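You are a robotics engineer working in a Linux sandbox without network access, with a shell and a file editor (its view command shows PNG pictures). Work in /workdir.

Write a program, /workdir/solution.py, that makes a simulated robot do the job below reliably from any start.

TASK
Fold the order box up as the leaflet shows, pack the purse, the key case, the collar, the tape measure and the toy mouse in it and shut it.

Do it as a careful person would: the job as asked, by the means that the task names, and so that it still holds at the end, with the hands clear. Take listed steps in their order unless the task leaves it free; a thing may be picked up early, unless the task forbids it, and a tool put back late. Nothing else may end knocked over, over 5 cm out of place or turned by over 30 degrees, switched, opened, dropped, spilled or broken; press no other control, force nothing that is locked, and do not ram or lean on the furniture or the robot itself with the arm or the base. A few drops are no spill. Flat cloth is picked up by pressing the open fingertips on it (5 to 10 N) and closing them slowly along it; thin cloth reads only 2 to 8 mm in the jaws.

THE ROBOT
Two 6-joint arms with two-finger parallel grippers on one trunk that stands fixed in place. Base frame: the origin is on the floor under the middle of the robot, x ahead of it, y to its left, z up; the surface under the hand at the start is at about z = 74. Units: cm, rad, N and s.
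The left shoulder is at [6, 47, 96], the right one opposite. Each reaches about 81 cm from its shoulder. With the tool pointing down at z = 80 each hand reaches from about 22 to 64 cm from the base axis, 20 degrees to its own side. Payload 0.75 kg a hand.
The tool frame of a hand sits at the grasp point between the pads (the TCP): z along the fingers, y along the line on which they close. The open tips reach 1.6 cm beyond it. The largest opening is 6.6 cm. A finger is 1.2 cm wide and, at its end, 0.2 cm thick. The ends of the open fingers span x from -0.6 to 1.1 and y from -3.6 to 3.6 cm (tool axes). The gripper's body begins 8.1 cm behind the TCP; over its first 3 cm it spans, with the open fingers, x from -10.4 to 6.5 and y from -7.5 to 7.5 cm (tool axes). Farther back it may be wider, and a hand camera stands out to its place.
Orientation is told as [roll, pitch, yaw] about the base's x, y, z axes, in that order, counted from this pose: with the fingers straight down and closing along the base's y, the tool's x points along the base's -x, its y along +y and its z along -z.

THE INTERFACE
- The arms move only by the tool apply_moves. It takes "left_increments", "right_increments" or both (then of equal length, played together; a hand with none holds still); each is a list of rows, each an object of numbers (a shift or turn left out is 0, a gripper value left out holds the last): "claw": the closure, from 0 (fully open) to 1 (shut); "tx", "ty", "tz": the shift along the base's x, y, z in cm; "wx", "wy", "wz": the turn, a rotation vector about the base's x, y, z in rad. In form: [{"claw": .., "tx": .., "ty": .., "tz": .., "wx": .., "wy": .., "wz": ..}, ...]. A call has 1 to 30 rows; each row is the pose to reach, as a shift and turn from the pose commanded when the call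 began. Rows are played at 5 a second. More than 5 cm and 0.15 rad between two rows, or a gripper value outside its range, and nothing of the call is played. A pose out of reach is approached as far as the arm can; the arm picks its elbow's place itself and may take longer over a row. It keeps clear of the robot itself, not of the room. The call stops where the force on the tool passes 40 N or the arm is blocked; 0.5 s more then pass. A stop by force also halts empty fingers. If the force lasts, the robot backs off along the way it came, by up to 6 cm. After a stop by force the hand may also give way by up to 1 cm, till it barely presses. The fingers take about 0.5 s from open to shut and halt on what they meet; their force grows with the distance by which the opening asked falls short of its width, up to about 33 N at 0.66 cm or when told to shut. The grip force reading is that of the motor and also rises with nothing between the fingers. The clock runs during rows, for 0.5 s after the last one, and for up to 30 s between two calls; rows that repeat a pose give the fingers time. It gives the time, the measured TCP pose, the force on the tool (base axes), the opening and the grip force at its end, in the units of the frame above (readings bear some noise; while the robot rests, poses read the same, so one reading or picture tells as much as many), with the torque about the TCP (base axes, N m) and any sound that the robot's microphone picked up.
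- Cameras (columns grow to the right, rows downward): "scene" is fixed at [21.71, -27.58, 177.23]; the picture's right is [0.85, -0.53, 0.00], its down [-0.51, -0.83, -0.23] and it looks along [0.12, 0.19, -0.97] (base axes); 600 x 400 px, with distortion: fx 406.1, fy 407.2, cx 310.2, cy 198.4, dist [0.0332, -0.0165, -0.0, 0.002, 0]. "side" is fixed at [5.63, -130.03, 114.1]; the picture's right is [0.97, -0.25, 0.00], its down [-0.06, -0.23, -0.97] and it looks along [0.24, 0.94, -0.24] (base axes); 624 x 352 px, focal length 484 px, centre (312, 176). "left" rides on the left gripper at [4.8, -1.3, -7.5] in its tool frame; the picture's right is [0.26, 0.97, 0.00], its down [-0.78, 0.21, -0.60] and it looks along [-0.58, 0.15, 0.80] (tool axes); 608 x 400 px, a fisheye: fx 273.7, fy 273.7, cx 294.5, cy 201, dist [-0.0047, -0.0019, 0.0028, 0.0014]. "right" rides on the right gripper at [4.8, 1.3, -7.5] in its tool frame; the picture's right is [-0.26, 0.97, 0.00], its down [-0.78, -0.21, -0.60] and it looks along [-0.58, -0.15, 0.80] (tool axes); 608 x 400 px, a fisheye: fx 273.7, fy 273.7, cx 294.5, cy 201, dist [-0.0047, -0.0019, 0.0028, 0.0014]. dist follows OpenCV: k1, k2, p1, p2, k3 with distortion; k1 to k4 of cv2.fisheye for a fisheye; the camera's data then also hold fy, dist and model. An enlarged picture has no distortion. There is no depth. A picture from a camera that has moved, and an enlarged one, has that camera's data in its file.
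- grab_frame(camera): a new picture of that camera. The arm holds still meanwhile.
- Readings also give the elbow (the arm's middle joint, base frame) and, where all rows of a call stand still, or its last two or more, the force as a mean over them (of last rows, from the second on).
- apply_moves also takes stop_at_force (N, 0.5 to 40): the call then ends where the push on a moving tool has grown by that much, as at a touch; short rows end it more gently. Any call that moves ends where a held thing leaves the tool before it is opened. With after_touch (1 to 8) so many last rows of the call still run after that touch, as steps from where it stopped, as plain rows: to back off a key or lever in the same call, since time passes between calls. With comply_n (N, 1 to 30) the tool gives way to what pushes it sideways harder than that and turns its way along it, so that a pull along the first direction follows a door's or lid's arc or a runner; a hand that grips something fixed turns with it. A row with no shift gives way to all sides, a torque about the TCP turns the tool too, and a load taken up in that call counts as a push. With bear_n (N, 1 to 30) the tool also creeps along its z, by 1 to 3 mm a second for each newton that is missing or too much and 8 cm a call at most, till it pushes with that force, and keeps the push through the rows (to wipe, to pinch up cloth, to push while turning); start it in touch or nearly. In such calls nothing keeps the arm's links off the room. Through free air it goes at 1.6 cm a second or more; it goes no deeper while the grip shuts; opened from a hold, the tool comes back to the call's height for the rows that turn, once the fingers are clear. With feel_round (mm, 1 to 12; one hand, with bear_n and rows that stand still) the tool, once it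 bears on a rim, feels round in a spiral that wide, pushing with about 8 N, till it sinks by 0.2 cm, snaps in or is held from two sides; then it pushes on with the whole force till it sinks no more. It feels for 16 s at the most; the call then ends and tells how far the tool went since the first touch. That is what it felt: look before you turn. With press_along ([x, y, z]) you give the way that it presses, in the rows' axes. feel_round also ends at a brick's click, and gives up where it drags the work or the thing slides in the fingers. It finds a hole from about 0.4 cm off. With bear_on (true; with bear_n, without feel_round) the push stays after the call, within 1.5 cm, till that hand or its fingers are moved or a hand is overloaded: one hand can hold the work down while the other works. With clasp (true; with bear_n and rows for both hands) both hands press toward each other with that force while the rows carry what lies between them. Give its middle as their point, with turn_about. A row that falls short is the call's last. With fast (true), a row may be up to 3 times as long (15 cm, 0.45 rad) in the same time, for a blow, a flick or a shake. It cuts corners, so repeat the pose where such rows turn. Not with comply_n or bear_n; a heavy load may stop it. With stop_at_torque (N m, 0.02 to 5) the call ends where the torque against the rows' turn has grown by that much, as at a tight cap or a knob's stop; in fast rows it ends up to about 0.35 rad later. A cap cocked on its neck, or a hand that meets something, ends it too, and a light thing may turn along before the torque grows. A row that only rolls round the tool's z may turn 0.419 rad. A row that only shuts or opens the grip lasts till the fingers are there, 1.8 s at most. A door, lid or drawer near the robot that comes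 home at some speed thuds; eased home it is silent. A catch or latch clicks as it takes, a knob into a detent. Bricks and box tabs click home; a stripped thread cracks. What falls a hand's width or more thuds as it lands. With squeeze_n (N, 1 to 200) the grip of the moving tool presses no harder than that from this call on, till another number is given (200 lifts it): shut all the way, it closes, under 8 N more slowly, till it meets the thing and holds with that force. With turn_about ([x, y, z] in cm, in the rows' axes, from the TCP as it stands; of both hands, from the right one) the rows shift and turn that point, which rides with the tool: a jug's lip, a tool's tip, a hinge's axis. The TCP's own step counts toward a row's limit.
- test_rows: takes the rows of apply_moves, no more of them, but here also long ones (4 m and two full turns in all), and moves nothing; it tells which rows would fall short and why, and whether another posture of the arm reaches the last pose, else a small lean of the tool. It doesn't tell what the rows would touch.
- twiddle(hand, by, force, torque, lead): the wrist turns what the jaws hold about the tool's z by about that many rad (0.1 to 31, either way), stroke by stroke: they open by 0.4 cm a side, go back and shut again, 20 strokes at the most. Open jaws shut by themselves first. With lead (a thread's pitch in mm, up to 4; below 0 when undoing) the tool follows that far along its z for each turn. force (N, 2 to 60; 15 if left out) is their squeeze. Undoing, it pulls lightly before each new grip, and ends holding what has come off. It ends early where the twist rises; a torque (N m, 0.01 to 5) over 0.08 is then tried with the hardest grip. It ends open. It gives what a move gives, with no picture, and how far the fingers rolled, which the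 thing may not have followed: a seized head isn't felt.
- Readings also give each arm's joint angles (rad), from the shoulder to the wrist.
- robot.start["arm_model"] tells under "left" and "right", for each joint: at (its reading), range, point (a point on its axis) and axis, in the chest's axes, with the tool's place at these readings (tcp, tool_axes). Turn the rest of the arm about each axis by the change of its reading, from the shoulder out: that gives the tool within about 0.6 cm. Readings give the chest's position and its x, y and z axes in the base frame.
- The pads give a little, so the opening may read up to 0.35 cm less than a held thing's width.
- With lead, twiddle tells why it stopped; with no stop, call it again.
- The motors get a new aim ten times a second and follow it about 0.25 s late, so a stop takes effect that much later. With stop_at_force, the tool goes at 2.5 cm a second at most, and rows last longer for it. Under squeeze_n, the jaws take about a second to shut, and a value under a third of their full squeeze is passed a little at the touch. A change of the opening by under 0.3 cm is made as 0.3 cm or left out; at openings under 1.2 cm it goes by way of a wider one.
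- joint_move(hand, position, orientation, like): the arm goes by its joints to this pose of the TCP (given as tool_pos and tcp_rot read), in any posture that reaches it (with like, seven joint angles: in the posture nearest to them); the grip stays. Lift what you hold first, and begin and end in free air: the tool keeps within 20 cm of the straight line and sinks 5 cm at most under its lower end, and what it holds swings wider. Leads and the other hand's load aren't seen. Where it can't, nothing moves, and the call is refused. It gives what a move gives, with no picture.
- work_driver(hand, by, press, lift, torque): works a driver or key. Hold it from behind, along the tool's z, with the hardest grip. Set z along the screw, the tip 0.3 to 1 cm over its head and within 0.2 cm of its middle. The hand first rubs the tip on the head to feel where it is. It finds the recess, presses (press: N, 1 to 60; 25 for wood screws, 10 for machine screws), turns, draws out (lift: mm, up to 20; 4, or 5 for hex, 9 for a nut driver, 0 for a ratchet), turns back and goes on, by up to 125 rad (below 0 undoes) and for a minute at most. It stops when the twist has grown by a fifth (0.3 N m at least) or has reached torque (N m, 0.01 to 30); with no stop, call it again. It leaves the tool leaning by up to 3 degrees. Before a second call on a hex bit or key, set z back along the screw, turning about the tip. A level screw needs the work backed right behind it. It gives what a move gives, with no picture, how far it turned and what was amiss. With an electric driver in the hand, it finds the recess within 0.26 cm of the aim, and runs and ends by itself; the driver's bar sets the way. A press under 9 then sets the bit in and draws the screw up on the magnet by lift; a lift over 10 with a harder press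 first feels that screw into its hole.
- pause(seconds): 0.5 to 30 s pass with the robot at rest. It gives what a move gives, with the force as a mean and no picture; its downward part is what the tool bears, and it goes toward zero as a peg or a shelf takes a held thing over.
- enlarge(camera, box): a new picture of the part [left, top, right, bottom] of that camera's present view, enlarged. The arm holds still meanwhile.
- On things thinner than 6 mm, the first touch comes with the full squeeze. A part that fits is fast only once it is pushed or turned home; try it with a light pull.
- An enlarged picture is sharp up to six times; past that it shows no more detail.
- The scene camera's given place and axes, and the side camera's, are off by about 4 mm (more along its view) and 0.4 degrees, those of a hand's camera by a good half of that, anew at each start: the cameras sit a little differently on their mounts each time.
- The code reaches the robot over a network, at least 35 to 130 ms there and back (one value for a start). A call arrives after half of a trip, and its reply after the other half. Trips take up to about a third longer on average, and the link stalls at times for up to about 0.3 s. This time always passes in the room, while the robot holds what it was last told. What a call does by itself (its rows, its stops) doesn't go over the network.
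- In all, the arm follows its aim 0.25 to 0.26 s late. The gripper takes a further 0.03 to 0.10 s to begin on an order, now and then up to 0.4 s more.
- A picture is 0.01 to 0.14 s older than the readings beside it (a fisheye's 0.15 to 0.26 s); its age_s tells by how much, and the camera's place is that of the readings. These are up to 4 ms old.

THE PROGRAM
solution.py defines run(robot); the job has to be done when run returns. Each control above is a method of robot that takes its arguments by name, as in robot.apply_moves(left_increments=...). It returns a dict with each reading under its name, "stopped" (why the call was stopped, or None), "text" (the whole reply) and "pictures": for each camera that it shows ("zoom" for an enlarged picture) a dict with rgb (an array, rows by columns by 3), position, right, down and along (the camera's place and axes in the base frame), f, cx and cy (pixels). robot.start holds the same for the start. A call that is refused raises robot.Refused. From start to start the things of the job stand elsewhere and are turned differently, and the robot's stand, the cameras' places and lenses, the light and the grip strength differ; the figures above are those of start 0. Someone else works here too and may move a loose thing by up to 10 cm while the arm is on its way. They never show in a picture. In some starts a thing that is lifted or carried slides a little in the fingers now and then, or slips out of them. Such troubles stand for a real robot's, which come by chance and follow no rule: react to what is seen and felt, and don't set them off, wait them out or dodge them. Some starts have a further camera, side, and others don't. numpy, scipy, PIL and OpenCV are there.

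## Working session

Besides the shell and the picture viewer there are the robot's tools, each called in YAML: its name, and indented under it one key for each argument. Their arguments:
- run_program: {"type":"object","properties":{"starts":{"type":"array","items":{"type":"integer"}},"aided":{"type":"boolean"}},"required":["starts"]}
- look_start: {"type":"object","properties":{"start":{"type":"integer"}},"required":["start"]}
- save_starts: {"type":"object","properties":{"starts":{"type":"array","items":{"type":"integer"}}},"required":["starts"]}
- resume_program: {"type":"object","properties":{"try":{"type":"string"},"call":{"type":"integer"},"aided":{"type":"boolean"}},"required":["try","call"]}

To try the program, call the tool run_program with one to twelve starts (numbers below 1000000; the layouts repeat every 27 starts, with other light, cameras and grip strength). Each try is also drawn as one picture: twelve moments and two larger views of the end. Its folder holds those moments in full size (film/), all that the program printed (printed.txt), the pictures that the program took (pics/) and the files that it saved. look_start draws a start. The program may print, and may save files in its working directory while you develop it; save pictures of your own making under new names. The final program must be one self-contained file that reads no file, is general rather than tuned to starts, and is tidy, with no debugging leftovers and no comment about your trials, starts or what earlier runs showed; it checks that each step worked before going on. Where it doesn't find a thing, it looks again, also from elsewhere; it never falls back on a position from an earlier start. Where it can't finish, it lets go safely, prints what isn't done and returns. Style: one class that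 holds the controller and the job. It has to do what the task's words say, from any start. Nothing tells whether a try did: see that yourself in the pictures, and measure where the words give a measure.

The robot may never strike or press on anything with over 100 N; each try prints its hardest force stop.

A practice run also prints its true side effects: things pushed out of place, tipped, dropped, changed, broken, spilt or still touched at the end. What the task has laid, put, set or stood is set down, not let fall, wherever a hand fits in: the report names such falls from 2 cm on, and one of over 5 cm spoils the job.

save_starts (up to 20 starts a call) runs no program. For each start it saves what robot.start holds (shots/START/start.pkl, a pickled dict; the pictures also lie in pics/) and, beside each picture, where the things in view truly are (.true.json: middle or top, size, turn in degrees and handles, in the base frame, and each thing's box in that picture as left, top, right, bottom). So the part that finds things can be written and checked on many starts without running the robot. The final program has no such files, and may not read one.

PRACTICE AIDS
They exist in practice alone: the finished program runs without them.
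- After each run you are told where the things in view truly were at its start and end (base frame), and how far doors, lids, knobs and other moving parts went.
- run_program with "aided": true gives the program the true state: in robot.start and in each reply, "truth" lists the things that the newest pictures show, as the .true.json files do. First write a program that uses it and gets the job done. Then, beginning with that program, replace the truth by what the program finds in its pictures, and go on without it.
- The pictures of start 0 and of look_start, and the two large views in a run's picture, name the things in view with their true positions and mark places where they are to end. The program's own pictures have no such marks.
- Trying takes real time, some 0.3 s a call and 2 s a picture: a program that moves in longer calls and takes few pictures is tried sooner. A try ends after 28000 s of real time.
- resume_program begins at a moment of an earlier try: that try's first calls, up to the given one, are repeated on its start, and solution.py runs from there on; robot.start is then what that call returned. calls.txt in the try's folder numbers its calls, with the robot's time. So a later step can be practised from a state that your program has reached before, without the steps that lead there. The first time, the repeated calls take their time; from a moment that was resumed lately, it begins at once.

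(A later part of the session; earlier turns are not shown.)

View /workdir/dev/v.png

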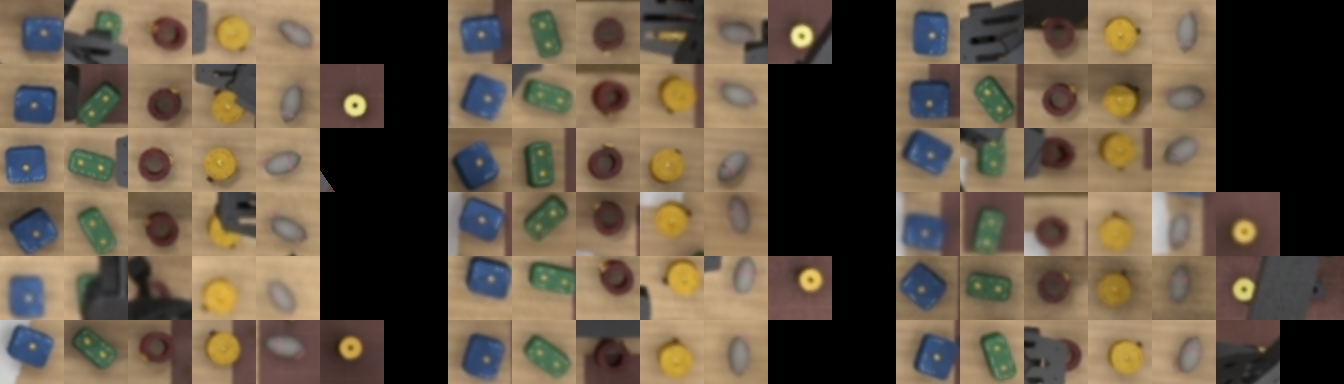

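```bash
cd /workdir && ls && ls dev src && wc -l src/* && cat src/00_head.py src/10_arms.py
```

```text
__pycache__
dev
k.pkl
pics
runs
shots
solution.py
src
start0
dev:
blank.png
col.py
devbase.py
dry.py
e1.py
e2.py
e3.py
e4.py
e5.py
e6.py
e7.py
fit0.py
fit1.py
fit2.py
kin.py
kin2.py
kinc.py
lay.py
lib0.py
lib1.py
m0.png
m1.png
m2.png
mk.sh
mont.py
util.py
v.png
x1.py
x2.py
x3.py
x4.py

src:
00_head.py
10_arms.py
20_sight.py
30_fold.py
  127 src/00_head.py
  228 src/10_arms.py
  204 src/20_sight.py
  276 src/30_fold.py
  835 total
"""Folds the order box, packs the five goods in it and shuts it.

Units are cm, rad and s.  The box frame (u, v, z) has its origin under the middle of the base
panel, u across the box, v toward the front wall and z up from the table.
"""
import re
from types import SimpleNamespace

import cv2
import numpy as np
from scipy.ndimage import map_coordinates
from scipy.optimize import least_squares
from scipy.spatial.transform import Rotation

HANDS = ('left', 'right')
UP = np.array([0., 0., 1.])
HOME = np.diag([-1., 1., -1.])      # tool axes at roll = pitch = yaw = 0
JOINTS = [0, 1, 3, 4, 5, 6]         # the third reading belongs to no joint
ROW = ('tx', 'ty', 'tz', 'wx', 'wy', 'wz')
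OPEN = 6.6
TIP = np.array([0.25, 0., 1.6])     # middle between the fingertips, in tool axes
CARD = 0.15
FREE = np.zeros(3)                  # no push
STIFFNESS = np.array([150, 290, 450, 95, 95, 20.]) * 100    # of the joints, N cm per rad

# Cut edges of the flat blank (u >= 0), from the inner wall to the tuck flap.
OUTLINE = (
    ((0, 19.69), (3.2, 19.69)),
    ((3.6, 19.89), (6.6, 19.89)),
    ((6.9, 19.69), (8.58, 19.69), (8.9, 14.3)),
    ((9.5, 14.29), (13.38, 14.29), (14.39, 12.25), (14.39, 8.5)),
    ((14.53, 8.2), (14.53, -8.15)),
    ((14.38, -8.4), (14.38, -12.08), (13.35, -14.09), (9.5, -14.09)),
    ((9.75, -14.58), (10.57, -15.1), (11.58, -16.18), (12.55, -17.67), (13.46, -19.5), (13.45, -27.73),
     (8.9, -29.55)),
    ((8.3, -30.15), (7.1, -34.7), (0, -34.7)),
)

# An arm's errors: zero, play and sag of each joint, then shift and turn of its camera's mount.
ERROR_MEAN = np.r_[np.zeros(12), np.radians([0, .2, .5, 0, 0, 0]), np.zeros(6)]
ERROR_SPREAD = np.r_[np.radians([1, 1, 1, 2.5, 1.5, 2.5]), np.radians([.08, .08, .08, .15, .1, .25]),
                     np.radians([.01, .6, 1, 1, 1, .01]), [.15] * 3, [.004] * 3]


class Trouble(Exception):
    """A step did not work out."""


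def unit(v):
    return np.asarray(v, float) / np.linalg.norm(v)


def turn(rotvec):
    return cv2.Rodrigues(np.asarray(rotvec, float))[0]


def rotvec(matrix):
    return Rotation.from_matrix(matrix).as_rotvec()


def axes(fingers, closing):
    """Tool axes with the fingers along one direction, closing as nearly as can be along another."""
    z = unit(fingers)
    y = unit(closing - z * (z @ closing))
    return np.c_[np.cross(y, z), y, z]


def heading(degrees):
    return np.array([np.cos(np.radians(degrees)), np.sin(np.radians(degrees)), 0.])


def project(cam, points):
    x, y, z = np.moveaxis((points - cam.position) @ cam.axes, -1, 0)
    k = cam.dist
    if cam.model == 'fisheye':
        r = np.hypot(x, y) + 1e-12
        t = np.minimum(np.arctan2(r, z), 1.5)
        gain = t * (1 + k[0] * t ** 2 + k[1] * t ** 4 + k[2] * t ** 6 + k[3] * t ** 8) / r
        x, y = x * gain, y * gain
    else:
        x, y = x / np.maximum(z, 1e-3), y / np.maximum(z, 1e-3)
        if k is not None:
            r = np.minimum(x * x + y * y, 2)
            gain = 1 + k[0] * r + k[1] * r ** 2 + k[4] * r ** 3
            x, y = (x * gain + 2 * k[2] * x * y + k[3] * (r + 2 * x * x),
                    y * gain + 2 * k[3] * x * y + k[2] * (r + 2 * y * y))
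    return np.stack([cam.cx + cam.fx * x, cam.cy + cam.fy * y], -1)


def nudged(cam, change):
    """The camera shifted by change[:3] and turned by change[3:]."""
    return SimpleNamespace(**{**vars(cam), 'position': cam.position + change[:3],
                              'axes': turn(change[3:]) @ cam.axes})


def sample(image, pixels):
    """The picture's colours at these places; black beyond its border."""
    return np.stack([map_coordinates(image[..., k], [pixels[..., 1], pixels[..., 0]], order=1)
                     for k in range(3)], -1)


class BoxJob:
    """The controller of the two arms and the job that they do."""

    def __init__(self, robot):
        self.robot = robot
        self.reply = robot.start
        self.table = 74.
        self.box = None                 # x, y and yaw of the base panel
        self.scene_error = np.zeros(6)
        self.scene = self.camera(robot.start['pictures']['scene'])
        self.views = []                 # pictures of the flat blank, for the calibration
        self.places = []                # where the blank lay in them
        self.carrying = False
        self.arms = {}
        for hand in HANDS:
            model = robot.start['arm_model'][hand]
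            chest = np.array(robot.start['chest position'], float)
            axis = np.array(model['axis'], float)[JOINTS]
            self.arms[hand] = SimpleNamespace(
                at=np.array(model['at'])[JOINTS], limits=np.array(model['range'])[JOINTS],
                point=np.array(model['point'])[JOINTS] + chest, axis=axis / np.linalg.norm(axis, axis=1)[:, None],
                tcp=np.array(model['tcp']) + chest,
                tool=Rotation.from_matrix(np.array(model['tool_axes']).T).as_matrix(),
                error=ERROR_MEAN.copy(), way=np.ones(6), opening=OPEN, lost=True)
        self.take(robot.start)

    # ---------------------------------------------------------------- arms

    def take(self, reply):
        self.reply = reply
        for hand, arm in self.arms.items():
            arm.read = np.array(reply[hand + '_joint angles'])[JOINTS]

    def forward(self, arm, q):
        """TCP, tool axes, Jacobian and the weight on each joint, at joint angles q."""
        rot, shift, points, ways = np.eye(3), np.zeros(3), [], []
        for point, axis, angle in zip(arm.point, arm.axis, q - arm.at):
            points.append(rot @ point + shift)
            ways.append(rot @ axis)
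            step = turn(ways[-1] * angle)
            rot, shift = step @ rot, step @ (shift - points[-1]) + points[-1]
        tcp, points, ways = rot @ arm.tcp + shift, np.array(points), np.array(ways)
        weight = np.zeros(6)
        for mass, centre, carriers in ((.35, points[2], 2), (.65, points[4], 3), (.25, tcp, 5)):
            weight[:carriers] -= mass * np.cross(ways, centre - points)[:carriers, 2] / 100
        return SimpleNamespace(tcp=tcp, tool=rot @ arm.tool, points=points, weight=weight,
                               jacobian=np.vstack([np.cross(ways, tcp - points).T, ways.T]))

    def inverse(self, arm, tcp, tool, q):
        """Joint angles near q for this pose, or None."""
        q, scale = np.array(q, float), np.array([1, 1, 1, 30, 30, 30.])
        for _ in range(50):
            now = self.forward(arm, q)
            miss = np.r_[tcp - now.tcp, rotvec(tool @ now.tool.T)] * scale
            if np.abs(miss).max() < 2e-3:
                break
            jac = now.jacobian * scale[:, None]
            step = np.linalg.solve(jac.T @ jac + .3 * np.eye(6), jac.T @ miss)
            q += step * min(1, .3 / np.abs(step).max())
        inside = (q > arm.limits[:, 0] + .03).all() and (q < arm.limits[:, 1] - .03).all()
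        return q if inside and np.abs(miss).max() < .05 and q[2] > .3 else None

    def posture(self, hand, tcp, tool):
        """The joint angles, with the elbow up and the forearm unrolled, for a pose; or None."""
        arm = self.arms[hand]
        was, out = arm.point[4] - arm.point[1], tcp - 20 * tool[:, 2] - arm.point[1]
        waist = arm.at[0] + arm.axis[0, 2] * np.arctan2(np.cross(was, out)[2], was[:2] @ out[:2])
        q = np.array([waist, .4, 1.4, 0, 1.2, 0])
        pose = self.forward(arm, q)
        q[5] = np.clip(rotvec(tool @ pose.tool.T) @ pose.jacobian[3:, 5], -2.9, 2.9)
        q = self.inverse(arm, tcp, tool, q)
        return q if q is not None and abs(q[3]) < 1.75 and q[4] > .15 else None

    @staticmethod
    def deviation(error, way, weight):
        """How far the joints truly stand from their readings."""
        return error[:6] + error[6:12] * way + error[12:18] * weight

    @staticmethod
    def lag(way, weight):
        """How far the joints' readings come to rest from their aim, by friction and weight."""
        forth = np.array([-3, -4 + 16 * weight[1], -2, -4, -4, -3])
        back = np.array([3, 5 + 75 * weight[1], 14, 4, 4, 3])
        return np.where(way > 0, forth, back) / 1000

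    def angles(self, hand):
        arm = self.arms[hand]
        return arm.read + self.deviation(arm.error, arm.way, self.forward(arm, arm.read).weight)

    def tip(self, hand, finger=0):
        """Where a fingertip (finger = 1 or -1, on the tool's y) or the middle between them is."""
        now = self.forward(self.arms[hand], self.angles(hand))
        return now.tcp + now.tool @ (TIP + [0, finger * self.arms[hand].opening / 2, 0])

    def aim(self, hand, finger=0):
        """Where it has been sent."""
        arm = self.arms[hand]
        return arm.goal[0] + arm.goal[1] @ (TIP + [0, finger * arm.opening / 2, 0])

    def synchronise(self, hand, rise=1.):
        """Rises a little by a move to an absolute pose, so that the commanded pose is known."""
        arm = self.arms[hand]
        now = self.forward(arm, arm.read)
        place = now.tcp + rise * UP
        self.take(self.robot.joint_move(hand=hand, position=place.tolist(),
                                        orientation=Rotation.from_matrix(now.tool @ HOME).as_euler('xyz').tolist()))
        arm.command = self.inverse(arm, place, now.tool, arm.read)
        if arm.command is None:
            arm.command = arm.read.copy()
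        arm.origin, arm.lost = (place, now.tool), False
        self.settle(hand)

    def settle(self, hand):
        """Takes the hand's present pose for its goal."""
        arm = self.arms[hand]
        arm.last = self.angles(hand)
        now = self.forward(arm, arm.last)
        arm.goal, arm.push = (now.tcp, now.tool), FREE

    def line(self, hand, stops, finger=0, step=1.5):
        """Poses along straight lines through stops of (fingertip, tool axes, opening, push); None keeps one."""
        arm = self.arms[hand]
        was, poses = (self.aim(hand, finger), arm.goal[1], arm.opening, arm.push), []
        for stop in stops:
            stop = (*stop, None, None, None) if isinstance(stop, tuple) else (stop, None, None, None)
            to = tuple(old if new is None else new for old, new in zip(was, stop))
            swing = rotvec(to[1] @ was[1].T)
            count = int(max(np.linalg.norm(to[0] - was[0]) / step, np.linalg.norm(swing) / .08,
                            abs(to[2] - was[2]) / (2 * step), np.linalg.norm(to[3] - was[3]) / 6)) + 1
            for share in np.arange(1, count + 1) / count:
                point, opening, push = (was[k] + (to[k] - was[k]) * share for k in (0, 2, 3))
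                tool = turn(swing * share) @ was[1]
                lever = tool @ (TIP + [0, finger * opening / 2, 0])
                poses.append((point - lever, tool, opening, np.r_[push, np.cross(lever, push)]))
            was = to
        return poses

    def commands(self, hand, poses):
        """The joint aims that bring the hand truly along these poses, with their pushes."""
        arm = self.arms[hand]
        q, last, way, plan = self.angles(hand), arm.last, arm.way, []
        for tcp, tool, opening, wrench in poses:
            q = self.inverse(arm, tcp, tool, q)
            if q is None:
                raise Trouble(f'the {hand} hand does not reach {tcp.round(1)}')
            pose = self.forward(arm, q)
            strain = pose.jacobian.T @ wrench / STIFFNESS
            moving = np.abs(q + .3 * strain - last) > .0015
            new_way = np.where(moving, np.sign(q + .3 * strain - last), way)
            friction = [self.deviation(arm.error, w, pose.weight) + self.lag(w, pose.weight) for w in (way, new_way)]
            if not plan and (new_way != way)[1:3].any():     # take up the friction before setting off
                plan.append((arm.command + friction[0] - friction[1], arm.opening))
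            way, last = new_way, np.where(moving, q + .3 * strain, last)
            plan.append((q + strain - friction[1], opening))
        return plan, way, last

    def play(self, paths, rest=0, **options):
        """Moves the hands together along their poses and rests there for so many rows."""
        plans = {}
        for hand, poses in paths.items():
            arm = self.arms[hand]
            plans[hand], arm.way, arm.last = self.commands(hand, poses)
            arm.goal, arm.push = poses[-1][:2], poses[-1][3][:3]
        count, first, slips = max(map(len, plans.values())) + rest, 0, 0
        while first < count:
            standing = {hand: [(arm.command, None)] for hand, arm in self.arms.items()}
            rows = {hand: self.rows(hand, [plan[min(k, len(plan) - 1)] for k in range(first, min(first + 30, count))])
                    for hand, plan in plans.items()}
            stop = self.send(rows, **options)
            if not stop:
                first += 30
                continue
            # Card that touches both fingers passes for a held thing, and the robot stops when it lets go.
            slip, slips = re.search(r'row (\d+).*held thing left', stop), slips + 1
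            if not slip or self.carrying or slips > 6:
                for hand in HANDS:
                    self.settle(hand)
                raise Trouble(f'a move was stopped: {stop}')
            first, plans = first + int(slip[1]) - 1, {**standing, **plans}

    def rows(self, hand, plan):
        """The rows of one call for these joint aims and openings."""
        arm, rows = self.arms[hand], []
        for arm.command, opening in plan:
            pose = self.forward(arm, arm.command)
            row = np.r_[pose.tcp - arm.origin[0], rotvec(pose.tool @ arm.origin[1].T)]
            rows.append(dict(zip(ROW, row.round(6).tolist())))
            if opening not in (None, arm.opening):
                rows[-1]['claw'], arm.opening = float(np.clip(1 - opening / OPEN, 0, 1)), opening
        arm.origin = pose.tcp, pose.tool
        return rows

    def send(self, rows, **options):
        """Plays rows; if they fail, it tells why, and both hands' aims are then where they stand."""
        try:
            self.take(self.robot.apply_moves(**{hand + '_increments': rows[hand] for hand in rows}, **options))
            stop = self.reply['stopped'] or ('out of reach' if 'out of reach' in self.reply['text'] else None)
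        except self.robot.Refused as refusal:
            stop = str(refusal)
        if stop:
            for hand, arm in self.arms.items():
                pose = self.forward(arm, arm.read)
                arm.command, arm.origin, arm.lost = arm.read.copy(), (pose.tcp, pose.tool), True
                arm.opening = self.width(hand)
        return stop

    def width(self, hand):
        return float(np.clip(self.reply[hand + '_grip_width'], 0, OPEN))

    def move(self, hand, *stops, finger=0, step=1.5, rest=0, **options):
        self.play({hand: self.line(hand, stops, finger, step)}, rest, **options)

    def flight(self, hand, point, tool, opening=None, finger=0):
        """Poses of a flight through free air: the wrist unwinds, the fingertips keep to a line."""
        arm = self.arms[hand]
        if arm.lost:
            self.synchronise(hand)
        opening = arm.opening if opening is None else opening
        tcp = point - tool @ (TIP + [0, finger * opening / 2, 0])
        start, end = self.angles(hand), self.posture(hand, tcp, tool)
        if end is None:
            raise Trouble(f'the {hand} hand does not reach {tcp.round(1)}')
        begin = self.forward(arm, start).tcp
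        speeds = [self.forward(arm, start + (end - start) * share).jacobian @ (end - start) for share in (0, .5, 1)]
        count = int(max(max(np.linalg.norm(s[:3]) / 4, np.linalg.norm(s[3:]) / .125) for s in speeds)) + 2
        poses = []
        for share in np.arange(1, count + 1) / count:
            pose = self.forward(arm, start + (end - start) * share)
            floor = begin[2] + (tcp[2] - begin[2]) * share
            poses.append((pose.tcp + max(0, floor - pose.tcp[2]) * UP, pose.tool,
                          arm.opening + (opening - arm.opening) * share, np.zeros(6)))
        return poses

    def fly(self, hand, point, tool, opening=None, finger=0, rest=0):
        self.play({hand: self.flight(hand, point, tool, opening, finger)}, rest)

    def grip(self, hand, opening, newtons, rows=1):
        """Closes the fingers toward an opening, no harder than that; gives the opening they come to."""
        self.send({hand: [{'claw': 1 - opening / OPEN}] * rows}, squeeze_n=newtons)
        self.arms[hand].opening = self.width(hand)
        return self.arms[hand].opening

    def wait(self, seconds):
        self.take(self.robot.pause(seconds=seconds))

    def park(self, *hands):
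        """Takes the hands up and out of the scene camera's view of the work."""
        low = {hand: self.line(hand, [self.tip(hand) + (self.table + 16 - self.tip(hand)[2]) * UP], step=3)
               for hand in hands if self.tip(hand)[2] < self.table + 14}
        if low:
            self.play(low)
        spots = {'left': (np.array([26., 46, self.table + 27]), 0), 'right': (np.array([26., -52, self.table + 27]), 0)}
        self.play({hand: self.flight(hand, spots[hand][0], HOME) for hand in hands}, rest=1)
```

```bash
cd /workdir && cat src/20_sight.py
```

```text
    # ---------------------------------------------------------------- cameras

    @staticmethod
    def camera(picture):
        return SimpleNamespace(
            image=cv2.GaussianBlur(np.asarray(picture['rgb'], np.float32), (0, 0), .6),
            position=np.array(picture['position'], float),
            axes=np.array([picture['right'], picture['down'], picture['along']], float).T,
            fx=picture['f'], fy=picture.get('fy', picture['f']), cx=picture['cx'], cy=picture['cy'],
            dist=picture.get('dist'), model=picture.get('model'))

    def overhead(self, centre=None, radius=None):
        """A picture of the scene camera, enlarged about a point if one is given."""
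        if centre is None:
            picture = self.robot.grab_frame(camera='scene')['pictures']['scene']
        else:
            size = np.array(self.scene.image.shape[1::-1], float)
            half = size * min(.5, self.scene.fx * radius / np.linalg.norm(centre - self.scene.position) / size[1])
            middle = np.clip(project(self.scene, centre), half, size - half)
            box = np.r_[middle - half, middle + half].round().astype(int).tolist()
            picture = self.robot.enlarge(camera='scene', box=box)['pictures']['zoom']
        cam = self.camera(picture)
        cam.given = cam.position, cam.axes
        return nudged(cam, self.scene_error)

    def snap(self, hand):
        """A picture of a hand's camera, placed where that camera truly is."""
        arm, reply = self.arms[hand], self.reply
        cam = self.camera(self.robot.grab_frame(camera=hand)['pictures'][hand])
        tool = Rotation.from_euler('xyz', reply[hand + '_tcp_rot']).as_matrix() @ HOME
        cam.mount = tool.T @ (cam.position - reply[hand + '_tool_pos']), tool.T @ cam.axes
        cam.hand, cam.read, cam.way = hand, arm.read.copy(), arm.way.copy()
        cam.weight = self.forward(arm, arm.read).weight
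        cam.position, cam.axes = self.mounted(cam, arm.error)
        return cam

    def mounted(self, cam, error):
        pose = self.forward(self.arms[cam.hand], cam.read + self.deviation(error, cam.way, cam.weight))
        return pose.tcp + pose.tool @ (cam.mount[0] + error[18:21]), pose.tool @ turn(error[21:]) @ cam.mount[1]

    # ---------------------------------------------------------------- the blank

    def at(self, u, v, z=0., box=None):
        x, y, _ = self.box if box is None else box
        return self.along(u, v, z, box) + [x, y, self.table]

    def along(self, u, v, z=0., box=None):
        yaw = (self.box if box is None else box)[2]
        return np.stack(np.broadcast_arrays(u, v, z), -1) @ turn(yaw * UP).T

    def local(self, point):
        return (point - self.at(0, 0)) @ turn(self.box[2] * UP)

    @staticmethod
    def rim(runs=OUTLINE):
        """Points on the blank's cut edges and their outward normals."""
        points, normals = [], []
        for run in runs:
            for a, b in zip(np.array(run), np.array(run)[1:]):
                d = unit(b - a)
                for t in np.arange(.35, np.linalg.norm(b - a) - .3, .5):
                    for mirror in ([1, 1], [-1, 1]):
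                        points.append((a + d * t) * mirror)
                        normals.append(np.array([-d[1], d[0]]) * mirror)
        return np.array(points), np.array(normals)

    @staticmethod
    def shape(margin=0.):
        half = np.array([point for run in OUTLINE for point in run], float)
        half += margin * np.sign(half - [0, 0])
        return np.r_[half, half[::-1] * [-1, 1]]

    @staticmethod
    def edges(cam, points, normals, reach):
        """Seeks the card's edge up to reach pixels from these points: found, pixel and direction."""
        pixels = project(cam, points)
        run = project(cam, points + .1 * np.cross(normals, UP)) - pixels
        out = run[:, ::-1] * [1, -1] / (np.linalg.norm(run, axis=1)[:, None] + 1e-9)
        out *= np.sign(((project(cam, points + .1 * normals) - pixels) * out).sum(1))[:, None]
        steps = np.arange(-reach - 3, reach + 3.01, .5)
        colour = sample(cam.image, pixels[:, None] + steps[:, None] * out[:, None]) + 5
        red, blue = colour[..., 0], colour[..., 2]
        drop = blue[:, 4:-8] - blue[:, 8:-4]
        pale = np.log(blue / red)
        card = (pale[:, :-12] - pale[:, 12:] > .15) & (blue[:, :-12] > 80) & (red[:, 12:] > .45 * red[:, :-12])
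        score, rows = np.where(card, drop, 0), np.arange(len(points))
        best = np.clip(score.argmax(1), 1, drop.shape[1] - 2)
        before, peak, after = (drop[rows, best + k] for k in (-1, 0, 1))
        found = (score[rows, best] > 10) & (peak >= before) & (peak >= after)
        offset = steps[6:-6][best] + .25 * (before - after) / np.minimum(before - 2 * peak + after, -1e-3)
        return found, pixels + offset[:, None] * out, out

    def register(self, cam, reaches):
        """Places the camera so that the flat blank fits its picture; None if it does not."""
        flat, normals = self.rim()
        points, normals = self.at(*flat.T, CARD), self.along(*normals.T)
        change = np.zeros(6)
        for reach in reaches:
            found, pixels, out = self.edges(nudged(cam, change), points, normals, reach)
            if found.sum() < 40:
                return None
            fit = least_squares(
                lambda x: np.r_[((project(nudged(cam, x), points[found]) - pixels[found]) * out[found]).sum(1),
                                .3 * x[:3], 3 * x[3:]], change, loss='cauchy', f_scale=max(reach / 6, .3))
            change = fit.x
        if (np.abs(fit.fun[:-6]) < .5).sum() < max(40, .7 * found.sum()):
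            return None
        placed = nudged(cam, change)
        spread = np.linalg.inv(fit.jac.T @ fit.jac) * .3 ** 2
        return SimpleNamespace(position=self.local(placed.position), axes=turn(-self.box[2] * UP) @ placed.axes,
                               spread=spread)

    def locate(self, cam, runs=OUTLINE, reaches=(12, 6, 3), least=40):
        """Fits the box's place to those of its cut edges that lie flat; True if they were seen."""
        flat, normals = self.rim(runs)
        box = self.box.copy()
        for reach in reaches:
            found, pixels, out = self.edges(cam, self.at(*flat.T, CARD, box), self.along(*normals.T, 0, box), reach)
            if found.sum() < least:
                return False
            fit = least_squares(
                lambda x: np.r_[((project(cam, self.at(*flat[found].T, CARD, x)) - pixels[found]) * out[found]).sum(1),
                                (x - self.box) * [.3, .3, 5]], box, loss='cauchy', f_scale=max(reach / 6, .4))
            box = fit.x
        if (np.abs(fit.fun[:-3]) < 1).sum() < max(least, .6 * found.sum()):
            return False
        self.box = box
        return True

    def plan_view(self, cam, scale, height=0.):
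        """The picture as seen from straight above; rows run along x from 10, columns along y from -75."""
        x, y = np.meshgrid(np.arange(10, 85, 1 / scale), np.arange(-75, 55, 1 / scale), indexing='ij')
        return sample(cam.image, project(cam, np.stack([x, y, np.full_like(x, self.table + height)], -1)))

    def find_blank(self):
        """Finds the flat blank anywhere on the table."""
        for _ in range(3):
            cam, scale = self.overhead(), 2
            view = self.plan_view(cam, scale) + 5
            pale, bright = np.log(view[..., 2] / view[..., 0]), view[..., 1]
            lit = bright > .55 * np.percentile(bright, 90)
            level = np.percentile(pale[lit], [20, 85]).mean()
            card = np.where(lit & (pale > level), 1, -1).astype(np.float32)
            card = cv2.copyMakeBorder(card, 80, 80, 80, 80, cv2.BORDER_CONSTANT, value=-1)
            best = (-np.inf,)
            for yaw in np.radians(np.arange(-180, 180, 3)):
                corners = self.along(*self.shape().T, 0, (0, 0, yaw))[:, 1::-1] * scale + 80
                inside = cv2.fillPoly(np.zeros((161, 161), np.uint8), [corners.round().astype(np.int32)], 1)
                ring = cv2.dilate(inside, np.ones((11, 11))) - inside
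                score = cv2.matchTemplate(card, (inside / inside.sum() - ring / ring.sum()).astype(np.float32),
                                          cv2.TM_CCORR)
                row, column = np.unravel_index(score.argmax(), score.shape)
                best = max(best, (score.max(), 10 + row / scale, -75 + column / scale, yaw))
            self.box = np.array(best[1:])
            if self.locate(cam, reaches=(8, 4, 2), least=100):
                return
            self.park(*HANDS)
        raise Trouble('the flat box is not to be seen')

    def survey(self, views):
        """Looks at the flat blank from these (hand, fingertip, tool axes) and fits the arms' errors."""
        self.places.append(self.box.copy())
        place = len(self.places) - 1
        cam = self.overhead(self.at(0, -7), 32)
        seen = self.register(cam, (10, 5, 2))
        if seen:
            self.views.append((None, place, cam.given, seen))
        for hand, point, tool in views:
            self.fly(hand, point, tool, OPEN, rest=2)
            cam = self.snap(hand)
            seen = self.register(cam, (35, 20, 10, 4, 2))
            if seen:
                cam.image = None
                self.views.append((hand, place, cam, seen))
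        self.calibrate()

    def calibrate(self):
        """Fits the arms' errors, the scene camera's and the blank's places to all views of the blank."""
        floor = np.diag([.04] * 3 + [.002] * 3) ** 2
        weights = [np.linalg.cholesky(np.linalg.inv(seen.spread + (floor if hand else floor / 100))).T
                   for hand, _, _, seen in self.views]

        def misses(x):
            errors, scene, places = dict(zip(HANDS, x[:48].reshape(2, 24))), x[48:54], x[55:].reshape(-1, 3)
            out = [(errors[hand] - ERROR_MEAN) / ERROR_SPREAD for hand in HANDS]
            out += [scene / ([.5] * 3 + [.007] * 3), [(x[54] - 74) / .3], (places - self.places).ravel() / 5]
            for (hand, place, cam, seen), weight in zip(self.views, weights):
                position, rot = self.mounted(cam, errors[hand]) if hand else (cam[0] + scene[:3], turn(scene[3:]) @ cam[1])
                frame = turn(places[place, 2] * UP)
                out.append(weight @ np.r_[frame @ seen.position + [*places[place, :2], x[54]] - position,
                                          rotvec(frame @ seen.axes @ rot.T)])
            return np.concatenate(out)

        start = np.r_[self.arms['left'].error, self.arms['right'].error, self.scene_error, self.table,
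                      np.ravel(self.places)]
        fit = least_squares(misses, start, loss='soft_l1', f_scale=2, x_scale='jac', max_nfev=12)
        self.arms['left'].error, self.arms['right'].error = fit.x[:24], fit.x[24:48]
        self.scene_error, self.table = fit.x[48:54], fit.x[54]
        self.places = list(fit.x[55:].reshape(-1, 3))
        self.box = self.places[-1].copy()
        self.misfit = fit.fun[55 + 3 * len(self.places):].reshape(-1, 6)
        for hand in HANDS:
            self.settle(hand)
```

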